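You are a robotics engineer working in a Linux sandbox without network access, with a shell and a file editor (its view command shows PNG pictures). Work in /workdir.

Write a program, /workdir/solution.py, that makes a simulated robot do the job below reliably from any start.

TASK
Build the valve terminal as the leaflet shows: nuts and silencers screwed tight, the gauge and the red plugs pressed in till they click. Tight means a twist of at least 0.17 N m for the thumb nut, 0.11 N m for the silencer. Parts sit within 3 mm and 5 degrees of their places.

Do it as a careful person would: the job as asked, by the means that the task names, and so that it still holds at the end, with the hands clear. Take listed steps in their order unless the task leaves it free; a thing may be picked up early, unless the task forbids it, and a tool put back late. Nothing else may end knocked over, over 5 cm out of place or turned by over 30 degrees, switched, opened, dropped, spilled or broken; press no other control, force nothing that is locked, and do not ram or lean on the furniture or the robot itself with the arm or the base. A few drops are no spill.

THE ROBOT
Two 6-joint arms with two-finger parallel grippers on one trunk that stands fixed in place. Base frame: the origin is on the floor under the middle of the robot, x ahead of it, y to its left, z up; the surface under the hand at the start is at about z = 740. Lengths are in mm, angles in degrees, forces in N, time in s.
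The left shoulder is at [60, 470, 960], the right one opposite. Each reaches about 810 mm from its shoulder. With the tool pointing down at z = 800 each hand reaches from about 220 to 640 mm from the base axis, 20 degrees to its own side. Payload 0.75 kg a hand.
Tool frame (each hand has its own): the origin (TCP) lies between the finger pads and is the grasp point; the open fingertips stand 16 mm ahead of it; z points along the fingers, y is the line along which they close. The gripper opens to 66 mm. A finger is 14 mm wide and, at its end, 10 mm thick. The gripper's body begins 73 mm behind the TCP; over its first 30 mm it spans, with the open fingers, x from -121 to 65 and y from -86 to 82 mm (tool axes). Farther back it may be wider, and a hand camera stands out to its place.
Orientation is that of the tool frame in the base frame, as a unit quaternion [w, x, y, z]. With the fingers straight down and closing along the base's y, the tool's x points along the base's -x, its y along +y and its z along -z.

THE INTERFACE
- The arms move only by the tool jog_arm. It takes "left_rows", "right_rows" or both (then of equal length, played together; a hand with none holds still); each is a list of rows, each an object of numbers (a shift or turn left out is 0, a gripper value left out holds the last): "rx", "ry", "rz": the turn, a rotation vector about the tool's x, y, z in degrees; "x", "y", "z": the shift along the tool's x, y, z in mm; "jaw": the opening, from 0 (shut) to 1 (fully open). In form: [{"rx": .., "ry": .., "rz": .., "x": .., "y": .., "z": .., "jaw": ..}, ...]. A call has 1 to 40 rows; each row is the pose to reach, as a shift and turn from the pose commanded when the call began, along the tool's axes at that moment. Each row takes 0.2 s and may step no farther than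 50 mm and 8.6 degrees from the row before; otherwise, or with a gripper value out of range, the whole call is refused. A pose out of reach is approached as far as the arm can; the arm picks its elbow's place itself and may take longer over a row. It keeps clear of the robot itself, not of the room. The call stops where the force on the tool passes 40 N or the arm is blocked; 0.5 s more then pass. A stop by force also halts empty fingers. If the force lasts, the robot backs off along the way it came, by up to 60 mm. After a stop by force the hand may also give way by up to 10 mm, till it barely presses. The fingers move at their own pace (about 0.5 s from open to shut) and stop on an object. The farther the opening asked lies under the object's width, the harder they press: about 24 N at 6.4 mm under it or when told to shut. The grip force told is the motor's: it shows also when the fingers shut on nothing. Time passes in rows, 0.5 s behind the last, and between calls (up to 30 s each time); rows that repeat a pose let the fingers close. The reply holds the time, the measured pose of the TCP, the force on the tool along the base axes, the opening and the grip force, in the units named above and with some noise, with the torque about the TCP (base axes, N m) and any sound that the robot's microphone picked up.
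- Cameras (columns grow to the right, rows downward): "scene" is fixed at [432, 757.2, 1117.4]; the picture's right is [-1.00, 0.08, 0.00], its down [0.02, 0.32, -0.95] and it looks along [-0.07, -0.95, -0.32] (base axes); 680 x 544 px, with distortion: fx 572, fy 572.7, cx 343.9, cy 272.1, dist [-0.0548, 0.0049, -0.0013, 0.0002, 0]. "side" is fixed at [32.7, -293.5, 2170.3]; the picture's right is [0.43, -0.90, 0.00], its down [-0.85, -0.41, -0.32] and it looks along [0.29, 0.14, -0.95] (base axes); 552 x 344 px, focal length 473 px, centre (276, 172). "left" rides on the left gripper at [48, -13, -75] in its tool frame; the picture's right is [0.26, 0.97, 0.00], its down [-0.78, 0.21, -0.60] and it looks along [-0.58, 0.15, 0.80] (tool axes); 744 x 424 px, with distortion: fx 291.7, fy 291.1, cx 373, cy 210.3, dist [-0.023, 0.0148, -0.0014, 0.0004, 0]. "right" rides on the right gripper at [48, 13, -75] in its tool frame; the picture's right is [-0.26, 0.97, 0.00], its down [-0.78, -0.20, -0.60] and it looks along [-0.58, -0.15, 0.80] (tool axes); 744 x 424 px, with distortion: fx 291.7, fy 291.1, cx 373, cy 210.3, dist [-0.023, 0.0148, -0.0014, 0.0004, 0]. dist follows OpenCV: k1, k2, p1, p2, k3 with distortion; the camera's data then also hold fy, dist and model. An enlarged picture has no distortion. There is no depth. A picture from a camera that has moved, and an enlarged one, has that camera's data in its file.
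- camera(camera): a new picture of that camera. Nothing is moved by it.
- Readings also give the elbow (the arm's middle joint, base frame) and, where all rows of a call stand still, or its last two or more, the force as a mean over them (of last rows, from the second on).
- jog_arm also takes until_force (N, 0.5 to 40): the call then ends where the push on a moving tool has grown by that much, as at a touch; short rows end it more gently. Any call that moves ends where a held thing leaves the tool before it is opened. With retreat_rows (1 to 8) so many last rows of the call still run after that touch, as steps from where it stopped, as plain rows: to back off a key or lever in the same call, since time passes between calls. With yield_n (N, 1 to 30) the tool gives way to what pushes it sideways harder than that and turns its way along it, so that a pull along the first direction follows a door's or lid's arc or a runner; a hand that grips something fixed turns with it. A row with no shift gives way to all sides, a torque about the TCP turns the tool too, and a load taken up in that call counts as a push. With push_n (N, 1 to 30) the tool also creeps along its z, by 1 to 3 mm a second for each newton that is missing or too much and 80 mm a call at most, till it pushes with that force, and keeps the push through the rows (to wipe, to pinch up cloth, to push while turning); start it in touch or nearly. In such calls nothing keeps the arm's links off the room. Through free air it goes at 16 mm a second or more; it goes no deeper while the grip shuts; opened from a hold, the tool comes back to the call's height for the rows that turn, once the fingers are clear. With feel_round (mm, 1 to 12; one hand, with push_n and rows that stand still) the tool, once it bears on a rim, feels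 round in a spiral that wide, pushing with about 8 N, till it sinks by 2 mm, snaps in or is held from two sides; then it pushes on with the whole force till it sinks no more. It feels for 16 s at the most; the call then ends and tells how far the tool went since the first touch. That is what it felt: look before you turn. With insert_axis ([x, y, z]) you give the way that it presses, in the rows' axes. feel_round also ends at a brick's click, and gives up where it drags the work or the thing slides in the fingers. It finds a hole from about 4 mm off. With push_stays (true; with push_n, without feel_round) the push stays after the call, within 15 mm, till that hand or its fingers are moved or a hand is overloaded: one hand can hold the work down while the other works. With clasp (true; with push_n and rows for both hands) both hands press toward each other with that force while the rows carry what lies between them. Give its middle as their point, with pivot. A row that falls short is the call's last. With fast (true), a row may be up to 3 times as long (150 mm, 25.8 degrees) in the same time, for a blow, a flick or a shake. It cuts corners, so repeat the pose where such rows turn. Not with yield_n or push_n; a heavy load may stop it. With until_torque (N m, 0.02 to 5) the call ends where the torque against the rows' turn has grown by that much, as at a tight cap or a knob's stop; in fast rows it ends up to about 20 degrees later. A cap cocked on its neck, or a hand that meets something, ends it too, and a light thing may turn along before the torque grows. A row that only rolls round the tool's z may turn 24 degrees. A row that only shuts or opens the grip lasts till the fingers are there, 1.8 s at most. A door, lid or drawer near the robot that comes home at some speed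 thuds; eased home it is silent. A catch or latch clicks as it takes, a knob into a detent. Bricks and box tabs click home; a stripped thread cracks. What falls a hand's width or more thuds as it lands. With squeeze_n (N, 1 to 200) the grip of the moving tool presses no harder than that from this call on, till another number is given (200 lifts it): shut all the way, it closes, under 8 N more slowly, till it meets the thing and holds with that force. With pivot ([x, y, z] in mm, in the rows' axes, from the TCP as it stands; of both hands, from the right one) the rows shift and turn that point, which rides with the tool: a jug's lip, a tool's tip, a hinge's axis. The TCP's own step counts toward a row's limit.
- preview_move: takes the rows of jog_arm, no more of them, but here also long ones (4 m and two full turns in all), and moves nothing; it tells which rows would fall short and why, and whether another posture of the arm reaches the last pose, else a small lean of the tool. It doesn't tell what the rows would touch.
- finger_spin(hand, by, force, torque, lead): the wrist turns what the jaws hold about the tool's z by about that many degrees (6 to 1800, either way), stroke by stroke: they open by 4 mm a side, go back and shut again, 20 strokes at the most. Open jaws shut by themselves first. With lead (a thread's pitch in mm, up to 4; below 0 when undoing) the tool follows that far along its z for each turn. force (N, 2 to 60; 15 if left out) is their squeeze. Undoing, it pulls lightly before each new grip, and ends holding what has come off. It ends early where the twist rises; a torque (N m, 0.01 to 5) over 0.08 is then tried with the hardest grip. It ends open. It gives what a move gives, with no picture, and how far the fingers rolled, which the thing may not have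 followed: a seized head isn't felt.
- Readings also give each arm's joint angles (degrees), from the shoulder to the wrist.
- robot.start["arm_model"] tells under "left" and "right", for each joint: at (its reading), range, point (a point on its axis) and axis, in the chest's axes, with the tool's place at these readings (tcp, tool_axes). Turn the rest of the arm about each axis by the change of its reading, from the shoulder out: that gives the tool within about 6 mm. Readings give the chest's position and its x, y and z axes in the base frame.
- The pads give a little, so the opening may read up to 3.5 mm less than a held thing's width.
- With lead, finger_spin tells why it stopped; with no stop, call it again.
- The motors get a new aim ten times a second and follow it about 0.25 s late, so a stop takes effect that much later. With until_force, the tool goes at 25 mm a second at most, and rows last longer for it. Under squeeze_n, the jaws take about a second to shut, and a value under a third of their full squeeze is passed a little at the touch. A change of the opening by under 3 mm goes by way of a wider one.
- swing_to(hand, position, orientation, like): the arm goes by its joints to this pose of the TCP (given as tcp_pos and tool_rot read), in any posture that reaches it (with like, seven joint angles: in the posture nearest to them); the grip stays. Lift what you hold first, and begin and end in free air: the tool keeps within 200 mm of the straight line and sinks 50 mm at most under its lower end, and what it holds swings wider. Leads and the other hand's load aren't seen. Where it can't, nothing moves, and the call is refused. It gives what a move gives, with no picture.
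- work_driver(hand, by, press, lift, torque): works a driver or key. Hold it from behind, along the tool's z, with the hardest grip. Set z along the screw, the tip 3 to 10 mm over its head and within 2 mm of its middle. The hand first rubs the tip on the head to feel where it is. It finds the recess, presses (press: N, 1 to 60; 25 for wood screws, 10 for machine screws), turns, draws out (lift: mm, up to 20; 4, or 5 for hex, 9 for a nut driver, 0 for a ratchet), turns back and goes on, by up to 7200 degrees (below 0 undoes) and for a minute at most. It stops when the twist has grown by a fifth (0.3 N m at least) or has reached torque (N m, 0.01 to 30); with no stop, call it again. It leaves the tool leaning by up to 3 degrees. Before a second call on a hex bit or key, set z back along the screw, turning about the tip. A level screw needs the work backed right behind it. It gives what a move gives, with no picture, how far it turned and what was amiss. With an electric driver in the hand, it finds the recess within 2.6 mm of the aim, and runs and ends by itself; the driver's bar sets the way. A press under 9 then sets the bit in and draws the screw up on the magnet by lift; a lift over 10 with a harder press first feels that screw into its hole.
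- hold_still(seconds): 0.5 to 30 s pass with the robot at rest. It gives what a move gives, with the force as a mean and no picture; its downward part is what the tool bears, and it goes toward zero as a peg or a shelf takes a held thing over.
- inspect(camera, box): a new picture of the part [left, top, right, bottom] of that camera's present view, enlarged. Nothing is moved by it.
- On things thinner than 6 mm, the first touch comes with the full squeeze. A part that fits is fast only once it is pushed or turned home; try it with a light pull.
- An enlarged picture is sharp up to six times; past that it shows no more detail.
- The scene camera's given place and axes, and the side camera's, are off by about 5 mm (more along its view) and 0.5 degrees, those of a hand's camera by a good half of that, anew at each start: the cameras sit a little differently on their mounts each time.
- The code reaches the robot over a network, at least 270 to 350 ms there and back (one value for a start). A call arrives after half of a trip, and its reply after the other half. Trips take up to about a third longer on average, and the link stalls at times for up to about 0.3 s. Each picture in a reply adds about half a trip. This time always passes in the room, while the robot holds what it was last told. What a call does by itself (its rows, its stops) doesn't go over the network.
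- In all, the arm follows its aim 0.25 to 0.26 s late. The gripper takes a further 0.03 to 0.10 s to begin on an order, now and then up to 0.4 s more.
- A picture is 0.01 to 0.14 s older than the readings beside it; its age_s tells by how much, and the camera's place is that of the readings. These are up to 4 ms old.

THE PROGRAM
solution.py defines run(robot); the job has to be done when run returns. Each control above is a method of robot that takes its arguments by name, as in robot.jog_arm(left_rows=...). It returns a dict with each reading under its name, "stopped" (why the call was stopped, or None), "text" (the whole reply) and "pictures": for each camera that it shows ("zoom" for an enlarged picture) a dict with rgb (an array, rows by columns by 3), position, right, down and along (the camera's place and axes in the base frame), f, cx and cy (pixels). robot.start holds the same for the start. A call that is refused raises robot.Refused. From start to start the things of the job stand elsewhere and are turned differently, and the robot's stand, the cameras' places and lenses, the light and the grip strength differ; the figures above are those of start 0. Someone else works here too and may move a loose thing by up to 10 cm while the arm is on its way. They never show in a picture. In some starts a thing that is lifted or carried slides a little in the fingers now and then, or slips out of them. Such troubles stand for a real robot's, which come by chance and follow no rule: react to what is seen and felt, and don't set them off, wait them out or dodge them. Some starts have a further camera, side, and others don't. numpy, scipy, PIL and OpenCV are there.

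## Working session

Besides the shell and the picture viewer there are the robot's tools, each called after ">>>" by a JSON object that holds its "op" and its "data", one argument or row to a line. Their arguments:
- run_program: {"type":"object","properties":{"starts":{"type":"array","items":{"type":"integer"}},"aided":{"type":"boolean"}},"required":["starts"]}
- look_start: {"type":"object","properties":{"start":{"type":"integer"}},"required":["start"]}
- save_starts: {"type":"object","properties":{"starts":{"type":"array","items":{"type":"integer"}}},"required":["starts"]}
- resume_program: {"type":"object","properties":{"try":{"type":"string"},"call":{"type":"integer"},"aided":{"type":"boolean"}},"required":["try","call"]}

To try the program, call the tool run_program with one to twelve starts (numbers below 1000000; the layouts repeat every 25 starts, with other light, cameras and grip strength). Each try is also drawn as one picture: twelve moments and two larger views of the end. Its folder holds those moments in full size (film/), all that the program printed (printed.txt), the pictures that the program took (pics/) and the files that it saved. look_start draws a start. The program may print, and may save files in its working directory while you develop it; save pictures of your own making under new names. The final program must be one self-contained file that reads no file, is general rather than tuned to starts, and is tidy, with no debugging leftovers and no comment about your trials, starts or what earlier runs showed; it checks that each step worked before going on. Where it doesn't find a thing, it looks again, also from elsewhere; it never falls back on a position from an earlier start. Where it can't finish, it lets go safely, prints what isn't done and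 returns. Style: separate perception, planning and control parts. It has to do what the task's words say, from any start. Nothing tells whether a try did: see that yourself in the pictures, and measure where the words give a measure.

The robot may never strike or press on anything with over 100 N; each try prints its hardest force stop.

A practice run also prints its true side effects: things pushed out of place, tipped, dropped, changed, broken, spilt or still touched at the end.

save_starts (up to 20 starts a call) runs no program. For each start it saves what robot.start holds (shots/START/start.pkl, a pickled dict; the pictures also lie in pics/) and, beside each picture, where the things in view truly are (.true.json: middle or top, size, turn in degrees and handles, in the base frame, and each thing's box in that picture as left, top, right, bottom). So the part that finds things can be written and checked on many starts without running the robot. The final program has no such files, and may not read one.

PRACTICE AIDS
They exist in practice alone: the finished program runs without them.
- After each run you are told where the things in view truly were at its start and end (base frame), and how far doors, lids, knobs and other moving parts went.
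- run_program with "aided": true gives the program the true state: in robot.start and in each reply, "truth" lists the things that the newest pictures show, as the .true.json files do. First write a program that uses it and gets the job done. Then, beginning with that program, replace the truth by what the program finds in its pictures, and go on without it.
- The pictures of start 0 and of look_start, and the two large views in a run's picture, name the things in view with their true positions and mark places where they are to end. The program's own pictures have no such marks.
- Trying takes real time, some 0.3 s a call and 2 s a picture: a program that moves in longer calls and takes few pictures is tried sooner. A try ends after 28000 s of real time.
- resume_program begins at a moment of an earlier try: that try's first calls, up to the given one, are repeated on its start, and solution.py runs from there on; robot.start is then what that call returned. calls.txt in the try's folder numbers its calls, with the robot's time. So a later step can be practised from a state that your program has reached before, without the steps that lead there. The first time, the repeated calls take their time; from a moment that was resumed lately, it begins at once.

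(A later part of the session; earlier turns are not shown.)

View /workdir/tmp/o.png

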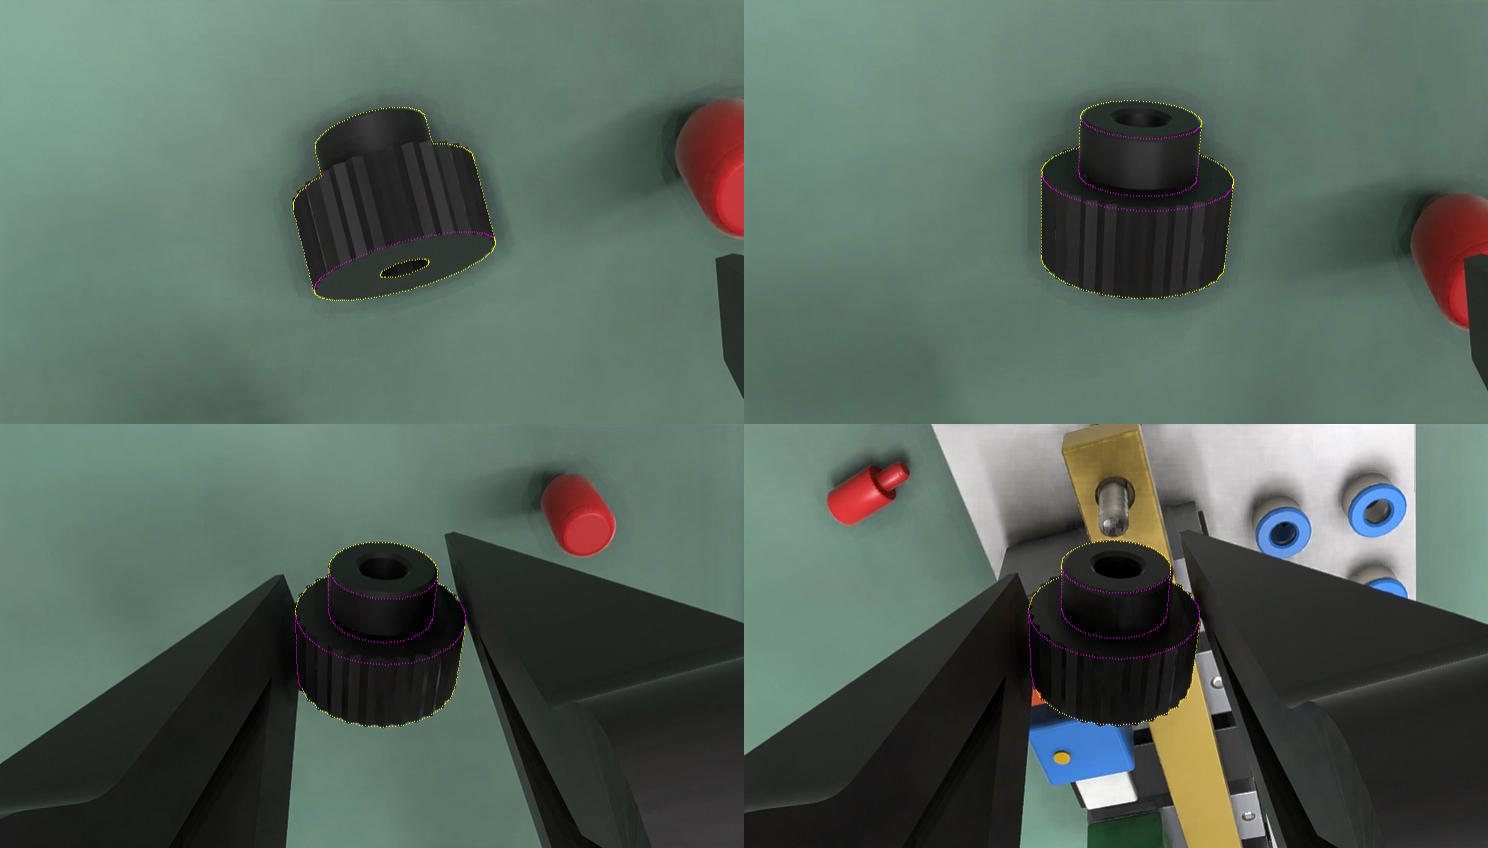

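```bash
cd /workdir && wc -l src/*
```

```text
   234 src/10_geometry.py
   168 src/20_parts.py
    80 src/25_robot.py
   254 src/30_fit.py
   212 src/35_detect.py
   125 src/42_calibration.py
    96 src/44_world.py
   129 src/46_eye.py
   278 src/50_plan.py
   256 src/60_arm.py
   319 src/70_skills.py
   224 src/80_job.py
  2375 total
```

```bash
cd /workdir && cat src/10* src/20* src/25* src/30*
```

```text
import functools
import itertools
from dataclasses import dataclass

import cv2
import numpy as np
from scipy.ndimage import maximum_filter1d, uniform_filter1d
from scipy.optimize import nnls
from scipy.spatial.transform import Rotation


# ======================================================================================
# Geometry: poses are 4 x 4 matrices; lengths in mm, angles in degrees
# ======================================================================================

X, Y, Z = np.eye(3)


def turn(vector):
    """Rotation matrix of a rotation vector in degrees."""
    return cv2.Rodrigues(np.radians(np.asarray(vector, float)))[0]


def turn_vector(rotation):
    return np.degrees(Rotation.from_matrix(rotation).as_rotvec())


def about(axis, angles):
    """Rotation matrices about a unit axis, one for each angle."""
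    angles = np.radians(angles)[..., None, None]
    return (np.cos(angles) * np.eye(3) + np.sin(angles) * np.cross(np.eye(3), axis)
            + (1 - np.cos(angles)) * np.outer(axis, axis))


def pose(position=(0, 0, 0), rotation=np.eye(3)):
    result = np.zeros(np.broadcast_shapes(np.shape(position)[:-1], rotation.shape[:-2]) + (4, 4))
    result[..., :3, :3], result[..., :3, 3], result[..., 3, 3] = rotation, position, 1
    return result


def turned(axis, angles):
    return pose(rotation=about(axis, angles))


def yawed(angles):
    return turned(Z, angles)


def inverse(frame):
    back = frame[:3, :3].T
    return pose(-back @ frame[:3, 3], back)


def apply(frames, points):
    """Points given in a frame, or in each of a stack of frames, as seen from outside."""
    points = np.asarray(points, float) @ np.swapaxes(frames[..., :3, :3], -1, -2)
    return points + (frames[:3, 3] if frames.ndim == 2 else frames[:, None, :3, 3])


def moved(frame, shift):
    return pose(shift) @ frame


def raised(frame, height):
    return moved(frame, np.multiply.outer(height, Z))


def twist_pose(twist):
    """Pose of six numbers: a shift and a rotation vector."""
    return pose(twist[:3], turn(twist[3:]))


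def pose_twist(frame):
    return np.r_[frame[:3, 3], turn_vector(frame[:3, :3])]


def adjoint(frame):
    """Turns a small twist in `frame` into the same motion in the frame that it is given in."""
    result = np.kron(np.eye(2), frame[:3, :3])
    result[:3, 3:] = np.radians(np.cross(frame[:3, 3], frame[:3, :3].T).T)
    return result


def spread(*deviations):
    return np.diag(np.square(deviations))


def unit(vector):
    return vector / np.maximum(np.linalg.norm(vector, axis=-1, keepdims=True), 1e-9)


def angle_between(a, b):
    return float(np.degrees(np.arccos(np.clip(unit(a) @ unit(b), -1, 1))))


def heading(vector):
    return float(np.degrees(np.arctan2(vector[1], vector[0])))


def wrap(angle):
    return (angle + 180.0) % 360.0 - 180.0


def turn_between(a, b):
    """The smallest turn that brings direction a onto direction b, as a rotation matrix."""
    axis = np.cross(a, b)
    return turn(angle_between(a, b) * (unit(axis) if np.linalg.norm(axis) > 1e-9 else Y))


def grid(*lines):
    """All combinations of the values, one to a row."""
    return np.stack(np.meshgrid(*lines, indexing="ij"), -1).reshape(-1, len(lines)).astype(float)


def span(reach, step):
    return np.arange(-round(reach / step), round(reach / step) + 1) * step


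@dataclass
class Solid:
    """A convex piece between two parallel polygons whose corners run anticlockwise about z."""
    bottom: np.ndarray
    top: np.ndarray
    colour: tuple
    painted: bool = False


def rectangle(x, y, z):
    return np.array([[x[0], y[0], z], [x[1], y[0], z], [x[1], y[1], z], [x[0], y[1], z]], float)


def circle(radius, z, at=(0, 0), corners=24):
    angles = np.arange(corners) * 2 * np.pi / corners
    radius = radius * 2 / (1 + np.cos(np.pi / corners))
    return np.c_[at[0] + radius * np.cos(angles), at[1] + radius * np.sin(angles), np.full(corners, z)]


def block(x, y, z, colour):
    return Solid(rectangle(x, y, z[0]), rectangle(x, y, z[1]), colour)


def rod(radius, z, colour, at=(0, 0), top_radius=None, corners=24):
    return Solid(circle(radius, z[0], at, corners), circle(top_radius or radius, z[1], at, corners), colour)


def paint(outline, colour):
    """A flat mark, such as a gasket or the mouth of a hole, on a level face."""
    return Solid(outline - 0.02 * Z, outline + 0.05 * Z, colour, painted=True)


class Shape:
    """A union of convex solids that casts rays and lists its visible edges."""

    def __init__(self, solids):
        self.solids = solids
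        most = max(len(solid.top) for solid in solids) + 2
        planes, ends, sides, owners = [], [], [], []
        for index, solid in enumerate(solids):
            low, high = solid.bottom, solid.top
            count = len(low)
            this, after = np.arange(count), (np.arange(count) + 1) % count
            normals = np.r_[unit(np.cross(low[after] - low, high - low)), [-Z, Z]]
            faces = np.c_[normals, -np.sum(normals * np.r_[low, low[:1], high[:1]], axis=1)]
            planes.append(faces[np.minimum(np.arange(most), count + 1)])
            lid = np.full(count, count + 1)
            groups = [(high, high[after], lid if solid.painted else this, lid)]
            if not solid.painted:
                groups += [(low, low[after], this, lid - 1), (low[after], high[after], this, after)]
            for start, end, first, second in groups:
                ends.append(np.stack([start, end], 1))
                sides.append(np.stack([faces[first], faces[second]], 1))
                owners.append(np.full(count, index))
        self.planes = np.array(planes)
        self.edge_ends, self.edge_sides, self.edge_owner = map(np.concatenate, (ends, sides, owners))
        bend = np.sum(self.edge_sides[:, 0, :3] * self.edge_sides[:, 1, :3], axis=1)
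        self.edge_sharp = (bend < 0.5) | (bend > 0.99999)
        corners = [np.r_[solid.bottom, solid.top] for solid in solids]
        self.corners = np.concatenate(corners)
        self.centres = np.array([points.mean(0) for points in corners])
        self.radii = np.array([np.linalg.norm(points - points.mean(0), axis=1).max() for points in corners])
        self.colours = np.array([solid.colour for solid in solids], float)
        self.middle = (self.corners.min(0) + self.corners.max(0)) / 2
        self.radius = float(np.linalg.norm(self.corners - self.middle, axis=1).max())

    def cast(self, origin, rays):
        """For each ray: the multiple of it at which it first hits, the solid hit and the normal there."""
        depth = np.full(len(rays), np.inf)
        solid = np.full(len(rays), -1)
        normal = np.zeros((len(rays), 3))
        towards = self.centres - origin
        ahead = unit(rays) @ towards.T
        ray, piece = np.nonzero((np.sum(towards ** 2, 1) - ahead ** 2 < self.radii ** 2) & (ahead > -self.radii))
        if len(ray) == 0:
            return depth, solid, normal
        height = (self.planes[..., :3] @ origin + self.planes[..., 3])[piece]
        slope = np.einsum("nfk,nk->nf", self.planes[piece, :, :3], rays[ray])
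        slope[slope == 0] = 1e-12
        crossing = -height / slope
        entries = np.where(slope < 0, crossing, -np.inf)
        face = entries.argmax(1)
        enter = entries[np.arange(len(face)), face]
        hit = np.nonzero((enter < np.where(slope > 0, crossing, np.inf).min(1)) & (enter > 0))[0]
        hit = hit[np.argsort(-enter[hit])]
        depth[ray[hit]] = enter[hit]
        solid[ray[hit]] = piece[hit]
        normal[ray[hit]] = self.planes[piece[hit], face[hit], :3]
        return depth, solid, normal

    def facing_edges(self, eye):
        """Indices of the outline and of the sharp edges that face the eye."""
        facing = self.edge_sides[..., :3] @ eye + self.edge_sides[..., 3] > 0
        return np.nonzero((facing[:, 0] != facing[:, 1]) | (facing.all(1) & self.edge_sharp))[0]


def skin(solids, step):
    """The solids' corners and points all over their faces, about `step` apart."""
    def between(first, last):
        return np.linspace(first, last, int(np.linalg.norm(last - first, axis=-1).max() * 2 / step) + 2).reshape(-1, 3)

    points = [np.r_[solid.bottom, solid.top] for solid in solids if len(solid.top) == 4]
    corners = sum(map(len, points))
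    for solid in solids:
        count = int(np.linalg.norm(solid.bottom - np.roll(solid.bottom, 1, axis=0), axis=1).max() * 2 / step) + 2
        bottom, top = (np.linspace(ring, np.roll(ring, 1, axis=0), count).reshape(-1, 3)
                       for ring in (solid.bottom, solid.top))
        points += [between(bottom, top), between(bottom, bottom.mean(0)), between(top, top.mean(0))]
    points = np.concatenate(points)
    return points[np.union1d(np.arange(corners), np.unique(np.round(points / step), axis=0, return_index=True)[1])]


@dataclass
class Body:
    shape: Shape
    frame: np.ndarray


# ======================================================================================
# The things of the job. A part's origin is the middle of its foot; z is up when it stands.
# The station's origin lies on the manifold's top face under the middle valve, with the ports toward -x.
# ======================================================================================

TABLE_TOP = 740.0
MANIFOLD_HEIGHT = 36.0
VALVE_PLACES = (56.0, 28.0, 0.0, -28.0, -56.0)
PORTS = (-47.0, -71.0)
PORT_TOP = 10.0
PIN_TOP = 7.5
STUDS = ((-10.0, 90.0), (-10.0, -90.0))
STUD_TOP = 53.5
EXHAUSTS = ((12.0, -140.0), (-66.0, -140.0))
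GAUGE_PORT = (-27.0, -180.0)
DIAL_HEIGHT, ARC_RADIUS, ARC_ANGLE = 34.8, 13.0, 13.5
MAT_X, MAT_Y = (-130.0, 550.0), (-800.0, 360.0)

MAT, ALUMINIUM, STEEL, GREY = (98, 125, 112), (200, 200, 198), (150, 150, 140), (162, 167, 169)
DARK, BLACK, WHITE, HOLE = (68, 69, 71), (48, 48, 49), (216, 216, 214), (85, 85, 80)
BLUE, GREEN, ORANGE, RED = (64, 126, 196), (70, 152, 90), (208, 98, 66), (188, 48, 52)
BRASS, OLIVE, BRONZE, YELLOW = (164, 139, 68), (88, 102, 52), (158, 116, 68), (210, 165, 40)


def manifold_shape():
    solids = [block((-84, 34), (-204, 110), (-30, 0), ALUMINIUM),
              block((-90, 42), (-233, 139), (-MANIFOLD_HEIGHT, -30), DARK)]
    for y in VALVE_PLACES:
        solids.append(paint(rectangle((-26, 26), (y - 10.5, y + 10.5), 0), DARK))
        solids += [paint(circle(2.2, 0.05, (x, y), 12), STEEL) for x in (2, -4, -10)]
        solids += [rod(2, (0, PIN_TOP), HOLE, (x, y), 1.2, 12) for x in (-19, 12)]
        for x in PORTS:
            solids += [rod(6.8, (0, 8), ALUMINIUM, (x, y), corners=16), rod(7.2, (8, PORT_TOP), BLUE, (x, y)),
                       paint(circle(3.3, PORT_TOP, (x, y), 16), HOLE)]
    solids += [rod(3, (0, STUD_TOP), STEEL, at, corners=16) for at in STUDS]
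    solids += [paint(circle(5.2, 0, at), HOLE) for at in EXHAUSTS]
    return Shape(solids + [paint(circle(4.4, 0, GAUGE_PORT), HOLE)])


def leaflet_shape():
    """A board that leans back along x, cut into level strips."""
    rims = [rectangle((x - 96, x - 92), (-210, 210), x * 265 / 188) for x in np.linspace(0, 188, 20)]
    return Shape([Solid(low, high, WHITE) for low, high in zip(rims, rims[1:])])


def valve_shape(colour):
    return Shape([block((3.8, 27), (-10.7, 10.7), (30, 45.3), colour), block((-27, 27), (-11, 11), (0, 30), GREY),
                  block((-27.6, -27), (-10, 10), (3, 25.7), BLACK), paint(circle(2, 45.3, (20.7, 0), 12), YELLOW)])


MANIFOLD = manifold_shape()
BENCH = Shape([block(MAT_X, MAT_Y, (-MANIFOLD_HEIGHT - 20, -MANIFOLD_HEIGHT), MAT),
               block((-32, 142), (-407, -289), (-MANIFOLD_HEIGHT, -20), GREY)])
LEAFLET = leaflet_shape()


@dataclass
class Pinch:
    """Where the pads may meet a part: the line along which they close, a point on it and the width there."""
    axis: np.ndarray
    point: tuple
    width: float


@dataclass(eq=False)
class Kind:
    """A sort of part. Its shape's first solid has the colour that gives it away.

    `ups` are its own directions that may point up when it rests, and `alike` is the turn about z
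    after which it fits its seat just the same (0 for any turn)."""
    name: str
    shape: Shape
    ups: tuple
    pinches: tuple
    alike: float
    is_round: bool = False

    def rests(self):
        """Its poses at rest on a level face, with its middle over the origin."""
        frames = [pose(rotation=turn_between(up, Z)) for up in self.ups]
        return [moved(frame, -np.r_[apply(frame, self.shape.middle)[:2], apply(frame, self.shape.corners)[:, 2].min()])
                for frame in frames]


BLOCK_PINCHES = (*(Pinch(Y, (x, 0, 22), 22) for x in (0, -15, 15)), Pinch(X, (0, 0, 22), 54))


def valve_kind(name, colour):
    return Kind(name, valve_shape(colour), (Z, Y, -Y, X, -X, np.array([0.445, 0, -0.895])),
                BLOCK_PINCHES, 360)


BLUE_VALVE = valve_kind("blue valve", BLUE)
GREEN_VALVE = valve_kind("green valve", GREEN)
ORANGE_VALVE = valve_kind("orange valve", ORANGE)
BLANK = Kind("blanking block",
             Shape([block((-27, 27), (-11, 11), (0, 30), BLACK), block((8.2, 24.2), (-8.1, 8.1), (30, 33.4), WHITE)]),
             (Z, Y, -Y, X, -X, np.array([0.096, 0, -0.995])), BLOCK_PINCHES, 360)
BAR = Kind("clamp bar",
           Shape([block((-8, 8), (-102, 102), (0, 10), BRASS)]
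                 + [paint(circle(3.7, 10, (0, y)), (70, 55, 25)) for y in (90, -90)]),
           (Z, X), (Pinch(X, (0, 0, 6.2), 16), Pinch(Z, (0, 0, 5), 10)), 180)
NUT = Kind("thumb nut",
           Shape([rod(12.2, (4, 18.3), BLACK), rod(9.4, (0, 4), BLACK),
                  paint(circle(3.3, 18.3, corners=16), (8, 8, 8))]),
           (Z, X, -Z), (Pinch(Y, (0, 0, 12), 24.4), Pinch(Z, (0, 0, 9.2), 18.3)), 0, True)
SILENCER = Kind("silencer",
                Shape([rod(8.5, (22.5, 43.2), BRONZE, top_radius=6.3), rod(9.8, (7.6, 22.5), OLIVE),
                       rod(4.9, (0, 7.6), OLIVE), rod(6.3, (43.2, 45), BRONZE, top_radius=4.7)]),
                (Z, X), (Pinch(Y, (0, 0, 17), 19.6), Pinch(Z, (0, 0, 22.5), 45)), 0, True)
GAUGE = Kind("gauge",
             Shape([rod(17.9, (17, DIAL_HEIGHT), BLACK, corners=32), rod(3.7, (0, 8), OLIVE), rod(6.4, (8, 17), OLIVE),
                    paint(circle(15.9, DIAL_HEIGHT, corners=32), WHITE)]),
             (Z, X, -Z), (Pinch(Y, (0, 0, 26), 35.8), Pinch(Z, (0, 0, 17.4), 34.8)), 360, True)
PLUG = Kind("red plug",
            Shape([rod(6, (8.8, 25.6), RED), rod(2.8, (0, 8.8), RED), rod(6, (25.6, 27), RED, top_radius=4.7)]),
            (Z, X, -Z), (Pinch(Y, (0, 0, 19), 12), Pinch(Z, (0, 0, 13.5), 27)), 0, True)
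KINDS = (BLUE_VALVE, GREEN_VALVE, ORANGE_VALVE, BAR, BLANK, GAUGE, SILENCER, PLUG, NUT)


@dataclass
class Thread:
    """How far above its seat a screw's thread starts, how high on it the fingertips go, and the twist that is tight."""
    length: float
    hold: float
    twist: float
    pitch: float = 1.0


@dataclass(eq=False)
class Step:
    """One part of the leaflet: its seat in the station, how far above it the part enters, and how it is fixed."""
< truncated lines 369-464 >
... joints):
        """How one degree of each joint moves the tool: six columns of twists in the base frame."""
        elbow, wrist, tool = (frame[:3].T for frame in self._places(joints))
        axes = np.array([Z, elbow[1], elbow[1], wrist[2], wrist[1], tool[2]]) * self.sense[:, None]
        places = np.array([self.shoulder, self.shoulder, elbow[3], wrist[3], wrist[3], wrist[3]])
        return np.c_[np.radians(np.cross(places, axes)), axes].T

    def backward(self, tools, near=None):
        """Joint angles for poses of the tool, elbow up and wrist bent down; the arm stretches for those too far."""
        x, y, z = np.moveaxis(tools[..., :3, 3] - WRIST_TO_TCP * tools[..., :3, 2] - self.shoulder, -1, 0)
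        upper, offset = np.hypot(*UPPER_ARM), np.arctan2(*UPPER_ARM)
        bend = np.arccos(np.clip((x * x + y * y + z * z - upper ** 2 - FOREARM ** 2) / (2 * upper * FOREARM), -1, 1))
        lean = np.arctan2(np.hypot(x, y), z) - np.arctan2(FOREARM * np.sin(bend), upper + FOREARM * np.cos(bend))
        arm = np.degrees([np.arctan2(y, x), lean - offset, bend + offset])
        rest = about(Y, -arm[1] - arm[2]) @ about(Z, -arm[0]) @ tools[..., :3, :3]
        wrist = np.degrees([np.arctan2(rest[..., 1, 2], rest[..., 0, 2]), np.arccos(np.clip(rest[..., 2, 2], -1, 1)),
                            np.arctan2(rest[..., 2, 1], -rest[..., 2, 0])])
        joints = np.moveaxis(np.concatenate([arm, wrist]), 0, -1) * self.sense
        return joints if near is None else near + wrap(joints - near)


# ======================================================================================
# Perception: pictures, and fitting a shape's edges to them
# ======================================================================================

COLOUR_AXES = np.array([[1 / 3, 1 / 3, 1 / 3], [0.8, -0.8, 0], [-0.4, -0.4, 0.8]], np.float32)


class Picture:
    """A picture without distortion. `frame` is the camera's pose: x right, y down, z along."""

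    def __init__(self, data):
        self.f, self.centre = float(data["f"]), np.array([data["cx"], data["cy"]], float)
        rgb = np.ascontiguousarray(data["rgb"][..., :3])
        if data.get("dist") is not None:
            lens = np.array([[self.f, 0, data["cx"] - 0.5], [0, data["fy"], data["cy"] - 0.5], [0, 0, 1]])
            plain = np.array([[self.f, 0, data["cx"] - 0.5], [0, self.f, data["cy"] - 0.5], [0, 0, 1]])
            maps = cv2.initUndistortRectifyMap(lens, np.array(data["dist"]), None, plain, rgb.shape[1::-1], cv2.CV_32F)
            rgb = cv2.remap(rgb, *maps, cv2.INTER_CUBIC, borderMode=cv2.BORDER_REPLICATE)
        self.centre -= 0.5
        self.rgb = rgb
        self.size = np.array(rgb.shape[1::-1])
        axes = np.column_stack([data["right"], data["down"], data["along"]])
        self.frame = pose(data["position"], Rotation.from_matrix(axes).as_matrix())
        self._blurred = {}

    def mat_colour(self):
        """The colour in which the mat shows, or None when little of it does."""
        colours = self.rgb[::4, ::4].reshape(-1, 3).astype(float)
        red, green, blue = colours.T
        mat = colours[(green > 1.1 * red) & (green < 1.65 * red) & (green > 0.97 * blue) & (green > 60)]
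        return np.median(mat, axis=0) if len(mat) > 0.04 * len(colours) else None

    def balance(self, mat_colour):
        """Takes out the camera's brightness and colour cast."""
        rgb = self.rgb * (np.array(MAT) / mat_colour)
        glare = self.rgb.max(2) > 250
        rgb[glare] = rgb[glare].max(1, keepdims=True)
        self.rgb = np.clip(rgb.round(), 0, 255).astype(np.uint8)

    def project(self, points):
        """Pixels of points given in the camera's frame."""
        return points[..., :2] / np.maximum(points[..., 2:], 1e-3) * self.f + self.centre

    def rays(self, pixels):
        flat = (pixels - self.centre) / self.f
        return np.concatenate([flat, np.ones_like(flat[..., :1])], -1)

    def shows(self, pixels, margin=0.0):
        return np.all((pixels >= margin) & (pixels <= self.size - 1 - margin), axis=-1)

    def colours_at(self, pixels, blur):
        """Brightness and two colour differences at a two-dimensional array of pixels."""
        if blur not in self._blurred:
            self._blurred[blur] = cv2.GaussianBlur(self.rgb.astype(np.float32) @ COLOUR_AXES.T, (0, 0), blur)
        pixels = pixels.astype(np.float32)
        return cv2.remap(self._blurred[blur], pixels, None, cv2.INTER_LINEAR, borderMode=cv2.BORDER_REPLICATE)


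@dataclass
class Hits:
    depth: np.ndarray
    body: np.ndarray
    solid: np.ndarray
    normal: np.ndarray
    colour: np.ndarray


def cast_rays(bodies, rays):
    """What rays from the camera meet first; the bodies' frames are given in the camera's frame."""
    count = len(rays)
    hits = Hits(np.full(count, np.inf), np.full(count, -1), np.full(count, -1), np.zeros((count, 3)),
                np.zeros((count, 3)))
    for index, body in enumerate(bodies):
        rotation = body.frame[:3, :3]
        depth, solid, normal = body.shape.cast(-body.frame[:3, 3] @ rotation, rays @ rotation)
        nearer = depth < hits.depth
        hits.depth[nearer], hits.body[nearer], hits.solid[nearer] = depth[nearer], index, solid[nearer]
        hits.normal[nearer] = normal[nearer] @ rotation.T
        hits.colour[nearer] = body.shape.colours[solid[nearer]]
    return hits


def expected_colours(hits, up):
    """The colours that hits should show, and by how much the light may change their brightness."""
    level = np.clip(hits.normal @ up, 0, 1)
    colours = hits.colour @ COLOUR_AXES.T * (0.62 + 0.38 * level)[:, None]
    return colours, colours[:, 0] * (0.3 - 0.18 * level) + 4


@dataclass
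class EdgeSamples:
    """Points on a shape's visible edges, with the change of colour that is expected across each."""
    edge: np.ndarray
    share: np.ndarray
    points: np.ndarray
    pixels: np.ndarray
    normals: np.ndarray
    contrast: np.ndarray

    def pick(self, chosen):
        return EdgeSamples(*(values[chosen] for values in vars(self).values()))


def sample_edges(picture, body, others, up, step, guard):
    """Samples the body's edges, leaving out what is hidden or lies within `guard` pixels of a nearer thing."""
    shape = body.shape
    edges = shape.facing_edges(inverse(body.frame)[:3, 3])
    ends = apply(body.frame, shape.edge_ends[edges])
    lengths = np.linalg.norm(ends[:, 1] - ends[:, 0], axis=1) * picture.f / np.maximum(ends[..., 2].mean(1), 40)
    along = np.r_[0, np.cumsum(lengths)]
    marks = np.arange(step / 2, along[-1], step)
    which = np.searchsorted(along, marks) - 1
    share = (marks - along[which]) / lengths[which]
    direction = ends[which, 1] - ends[which, 0]
    seen = ends[which, 0] + share[:, None] * direction
    pixels = picture.project(seen)
    tangent = picture.project(seen + 0.1 * unit(direction)) - pixels
    normals = unit(tangent[:, ::-1] * [1, -1])
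    samples = EdgeSamples(edges[which], share, apply(inverse(body.frame), seen), pixels, normals, seen)
    samples = samples.pick((seen[:, 2] > 15) & picture.shows(pixels, 4))
    if len(samples.edge) > 1500:
        samples = samples.pick(np.linspace(0, len(samples.edge) - 1, 1500).astype(int))
    count, depth = len(samples.edge), samples.contrast[:, 2]
    offsets = np.array([-1.0, 1.0, 0.0, -guard, guard])[:, None, None]
    hits = cast_rays([body] + others, picture.rays((samples.pixels + offsets * samples.normals).reshape(-1, 2)))
    colours, doubt = expected_colours(hits, up)
    colours, doubt = colours.reshape(5, count, 3), doubt.reshape(5, count)
    owner, solid, near = hits.body.reshape(5, count), hits.solid.reshape(5, count), hits.depth.reshape(5, count)
    normal = hits.normal.reshape(5, count, 3)
    visible = (near[2] > depth - 0.4) & ((owner[:2] == 0) & (solid[:2] == shape.edge_owner[samples.edge])).any(0)
    visible &= ~((owner[3:] > 0) & (near[3:] < depth - 2 - 3 * guard * depth / picture.f)).any(0)
    contrast = colours[1] - colours[0]
    visible &= (np.abs(contrast).sum(1) > 6) | (np.sum(normal[0] * normal[1], 1) < 0.5)
    contrast[:, 0] = np.sign(contrast[:, 0]) * np.maximum(np.abs(contrast[:, 0]) - 0.8 * (doubt[0] + doubt[1]), 0)
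    contrast[(owner[:2] < 0).any(0)] = 0
    samples.contrast = contrast
    return samples.pick(visible)


def edge_response(picture, samples, pixels, pitch):
    """How strongly the picture shows each sample's edge at pixels (samples x places x 2), from 0 to 1."""
    across = samples.normals[:, None] * pitch
    change = picture.colours_at(pixels + across, 0.8 * pitch) - picture.colours_at(pixels - across, 0.8 * pitch)
    known = np.linalg.norm(samples.contrast, axis=1) > 10
    signed = np.einsum("npk,nk->np", change, unit(samples.contrast))
    strength = np.where(known[:, None], np.maximum(signed, 0), 0.6 * np.linalg.norm(change, axis=2))
    return strength / (strength + 12)


def find_edges(picture, samples, pitch, reach):
    """The three best edges across each sample: their offsets in pixels and their strengths."""
    offsets = np.arange(-reach - 1, reach + 2) * pitch
    response = edge_response(picture, samples, samples.pixels[:, None] + offsets[:, None] * samples.normals[:, None],
                             pitch)
    before, here, after = response[:, :-2], response[:, 1:-1], response[:, 2:]
    peaks = np.where((here > before) & (here >= after) & (here > 0.17), here, 0)
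    places = offsets[1:-1] + pitch * 0.5 * (before - after) / np.minimum(before - 2 * here + after, -1e-6)
    best = np.argsort(-peaks, axis=1)[:, :3]
    strengths = np.take_along_axis(peaks, best, 1)
    return np.where(strengths > 0, np.take_along_axis(places, best, 1), 1e3), strengths


def edges_shown(picture, samples, frame):
    """For each sample with a clear contrast: whether the picture shows it there when the shape has that pose."""
    samples = samples.pick(np.linalg.norm(samples.contrast, axis=1) > 10)
    if not len(samples.edge):
        return np.zeros(0, bool)
    seen = apply(frame, samples.points)
    across = samples.normals * (REACH0 + REACH1 * picture.f / seen[:, 2:])
    colours = picture.colours_at(picture.project(seen) + np.array([-across, across]), 0.8)
    change = np.sum((colours[1] - colours[0]) * unit(samples.contrast), axis=1)
    return change > TH0 + TH1 * np.linalg.norm(samples.contrast, axis=1)


REACH0, REACH1, TH0, TH1 = 1.0, 0.4, 5, 0.1


def best_shift(picture, samples, pitch, reach):
    """The shift of all samples within the picture at which they meet the most edges."""
    samples = samples.pick(np.linspace(0, len(samples.edge) - 1, min(len(samples.edge), 250)).astype(int))
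    line = np.arange(-int(reach / pitch), int(reach / pitch) + 1) * pitch
    shifts = np.stack(np.meshgrid(line, line), -1).reshape(-1, 2)
    scores = edge_response(picture, samples, samples.pixels[:, None] + shifts, pitch).mean(0)
    return shifts[np.argmax(scores * (1 - 0.15 * np.sum(shifts ** 2, 1) / reach ** 2))]


def pixel_jacobian(picture, frame, points, normals):
    """How far points move along their normals in the picture for a twist in the body's frame."""
    seen = apply(frame, points)
    pull = np.c_[normals, -np.sum(normals * seen[:, :2], 1) / seen[:, 2]] * (picture.f / seen[:, 2:])
    pull = pull @ frame[:3, :3]
    return np.c_[pull, np.radians(np.cross(points, pull))]


@dataclass
class Fit:
    """A shape's pose in the camera's frame; `information` is what the pictures alone tell of its twist."""
    frame: np.ndarray
    information: np.ndarray
    support: float
    samples: int


def fit_shape(pictures, shape, guess, prior, others, up, slack):
    """Fits the shape to pictures taken from one place.

    `guess` is its pose in the camera's frame, `prior` the covariance of a twist about that pose, `others`
    are the bodies round it, and `slack` (mm) is how far to the side it is looked for."""
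    frame, weight_of_prior = guess, np.linalg.inv(prior)
    distance = max(apply(guess, shape.middle)[2], 60)
    sharpest = max(picture.f for picture in pictures)
    coarse = np.clip(slack * sharpest / distance / 6, 1, max(1, min(shape.radius, 25) * sharpest / distance / 12))
    pitches = [2 ** level for level in range(int(round(np.log2(coarse))), -1, -1)]
    samples = sample_edges(pictures[0], Body(shape, frame), others, up, 3, 2)
    if len(samples.edge) > 10 and slack * pictures[0].f / distance > 4:
        pitch = max(1, int(pitches[0] * pictures[0].f / sharpest))
        shift = best_shift(pictures[0], samples, pitch, min(slack * pictures[0].f / distance, 25 * pitch))
        frame = moved(frame, np.r_[shift, 0] * np.median(apply(frame, samples.points)[:, 2]) / pictures[0].f)
    for pitch, reach in [(pitches[0], 6)] + [(pitch, 4) for pitch in pitches] + [(1, 3)]:
        found = []
        for picture in pictures:
            own = max(1, int(round(pitch * picture.f / sharpest)))
            samples = sample_edges(picture, Body(shape, frame), others, up, 3, 2 + own * reach / 2)
            if len(samples.edge):
                found.append((picture, samples, own, *find_edges(picture, samples, own, reach)))
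        if not found:
            return Fit(guess, np.zeros((6, 6)), 0.0, 0)
        for tolerance in reach * np.array([0.6, 0.45, 0.35, 0.3]):
            information, pull = np.zeros((6, 6)), np.zeros(6)
            for picture, samples, own, offsets, strengths in found:
                now = np.sum((picture.project(apply(frame, samples.points)) - samples.pixels) * samples.normals, 1)
                misses = offsets - now[:, None]
                scale = np.maximum(tolerance * own, 0.12 * picture.f / distance)
                weights = strengths / (1 + (misses / scale) ** 2) ** 2
                chosen = weights.argmax(1)[:, None]
                miss, weight = np.take_along_axis(misses, chosen, 1)[:, 0], np.take_along_axis(weights, chosen, 1)[:, 0]
                noise = 0.5 * own + 0.1 * picture.f / distance
                weight = weight * min(1.0, 60 / len(miss)) / noise ** 2
                jacobian = pixel_jacobian(picture, frame, samples.points, samples.normals)
                information += jacobian.T @ (jacobian * weight[:, None])
                pull += jacobian.T @ (miss * weight)
            away = pose_twist(inverse(guess) @ frame)
            frame = frame @ twist_pose(np.linalg.solve(information + weight_of_prior, pull - weight_of_prior @ away))
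    shown = np.concatenate([edges_shown(picture, samples, frame) for picture, samples, *_ in found])
    return Fit(frame, information, shown.sum() / max(len(shown), 1), len(shown))


def dial_turn(picture, frame):
    """How far a fitted gauge must be turned about its axis to match the green arc on its dial."""
    ring = circle(ARC_RADIUS, DIAL_HEIGHT, corners=180)
    green = -picture.colours_at(picture.project(apply(frame, ring))[None], 1)[0, :, 1]
    return heading(np.clip((green - np.median(green)) / np.ptp(green) - 0.25, 0, 0.25) @ ring) - ARC_ANGLE
```

```bash
cd /workdir && sed -n 118,168p src/20*; cat src/25* | head -62
```

```text
            Shape([rod(6, (8.8, 25.6), RED), rod(2.8, (0, 8.8), RED), rod(6, (25.6, 27), RED, top_radius=4.7)]),
            (Z, X, -Z), (Pinch(Y, (0, 0, 19), 12), Pinch(Z, (0, 0, 13.5), 27)), 0, True)
KINDS = (BLUE_VALVE, GREEN_VALVE, ORANGE_VALVE, BAR, BLANK, GAUGE, SILENCER, PLUG, NUT)


@dataclass
class Thread:
    """How far above its seat a screw's thread starts, how high on it the fingertips go, and the twist that is tight."""
    length: float
    hold: float
    twist: float
    pitch: float = 1.0


@dataclass(eq=False)
class Step:
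    """One part of the leaflet: its seat in the station, how far above it the part enters, and how it is fixed."""
    kind: Kind
    where: str
    seat: np.ndarray
    entry: float
    fixing: str
    thread: Thread = None

    def __str__(self):
        return f"the {self.kind.name} {self.where}"

    @property
    def start_height(self):
        """How far above its seat the part stands once it has been brought there."""
        return self.thread.length if self.thread else 0.0

    def sits_right(self, offset):
        """Whether a part with this pose in the seat's frame is in its seat, or on the thread to it."""
        alike = self.kind.alike
        skew = (heading(offset[:, 0]) + alike / 2) % alike - alike / 2 if alike else 0.0
        return (np.hypot(*offset[:2, 3]) < 2.5 and offset[2, 3] < self.start_height + 2
                and angle_between(offset[:3, 2], Z) < 4.5 and abs(skew) < 4.5)


VALVE_STEPS = [Step(kind, f"on place {index + 1}", pose((0, VALVE_PLACES[index], 0)), PIN_TOP, "set")
               for kind, index in ((BLUE_VALVE, 0), (GREEN_VALVE, 1), (BLUE_VALVE, 3), (ORANGE_VALVE, 4), (BLANK, 2))]
BAR_STEP = Step(BAR, "over the studs", pose((STUDS[0][0], 0, 30)), STUD_TOP - 30, "set")
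NUT_STEPS = [Step(NUT, f"on the {side} stud", pose((*at, 40)), STUD_TOP - 40, "screw", Thread(6.0, 10.0, 0.17))
             for side, at in zip(("left", "right"), STUDS)]
SILENCER_STEPS = [Step(SILENCER, f"in the {side} exhaust", pose((*at, -7)), 7, "screw", Thread(4.5, 13.0, 0.11))
                  for side, at in zip(("far", "near"), EXHAUSTS)]
GAUGE_STEP = Step(GAUGE, "in its port", pose((*GAUGE_PORT, -8)), 8, "press")
PLUG_STEPS = [Step(PLUG, f"in the {side} port of the blanked place", pose((x, 0, 1.2)), PORT_TOP - 1.2, "press")
              for side, x in zip(("far", "near"), PORTS)]
STEPS = [*VALVE_STEPS, BAR_STEP, *NUT_STEPS, *SILENCER_STEPS, GAUGE_STEP, *PLUG_STEPS]


# ======================================================================================
# The robot: the shape of a hand in the tool's frame, and the kinematics of an arm
# ======================================================================================

HANDS = ("left", "right")
FULL_OPENING = 66.0
FINGERTIP = 16.6
UPPER_ARM = (59.55, 300.0)
FOREARM = 300.0
WRIST_TO_TCP = 199.6

DECK = Shape([block((0, 170), (-700, 700), (TABLE_TOP, 835), BLACK)])
HOUSING = [block((-35, 35), (-80, 80), (-105, -73), BLACK), block((33, 65), (-26, 26), (-102, -72), BLACK),
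           block((-121, -35), (-25, 25), (-145, -97), BLACK), block((-42, 42), (-42, 42), (-240, -105), BLACK)]
FINGER_ENDS = [block((-7, 7), y, (-6, FINGERTIP - 0.1), BLACK) for y in ((-10, -0.1), (0.1, 10))]


def finger_solids(opening):
    """Both fingers, from their tips back to the housing."""
    sections = [(FINGERTIP, 5.2, 5.2, 0.4, 2.3), (-24, 17.4, 14.5, 3.5, 19), (-34, 25, 19, 5, 25), (-70, 31, 28, 7, 28)]
    solids = []
    for side in (np.eye(4), yawed(180)):
        rings = [apply(side, np.c_[[-wide, wide, narrow, -narrow], opening / 2 + np.repeat([inner, outer], 2), [z] * 4])
                 for z, wide, narrow, inner, outer in sections]
        solids += [Solid(back, front, BLACK) for front, back in itertools.pairwise(rings)]
    return solids


def hand_pose(position, yaw=0.0, tilt=0.0):
    """The tool pointing down with its camera toward the robot, then tilted to point ahead, then turned about z."""
    return pose(position, about(Z, yaw) @ about(Y, 180.0 - tilt))


class Linkage:
    """The nominal arm. Joints: waist, shoulder, elbow, forearm roll, wrist pitch, wrist roll."""

    def __init__(self, hand, start):
        model = start["arm_model"][hand]
        self.shoulder = np.array(model["point"][1]) + np.round(start["chest position"])
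        self.sense = np.array([1, 1, 1, 1, 1, 1]) if hand == "right" else np.array([-1, 1, 1, -1, 1, -1])

    def _places(self, joints):
        q = joints * self.sense
        upper = about(Z, q[0]) @ about(Y, q[1])
        elbow = self.shoulder + upper @ [UPPER_ARM[0], 0, UPPER_ARM[1]]
        fore = upper @ about(Y, q[2]) @ about(Z, q[3])
        wrist = elbow + FOREARM * fore[:, 2]
        tool = fore @ about(Y, q[4]) @ about(Z, q[5])
        return pose(elbow, upper), pose(wrist, fore), pose(wrist + WRIST_TO_TCP * tool[:, 2], tool)

    def forward(self, joints):
        return self._places(joints)[2]

    @staticmethod
    def reach(joints):
        """How far out from the shoulder the wrist is."""
        shoulder, elbow = np.radians(joints[1:3])
        return UPPER_ARM[0] * np.cos(shoulder) + UPPER_ARM[1] * np.sin(shoulder) + FOREARM * np.sin(shoulder + elbow)

    def twists(self, joints):
```

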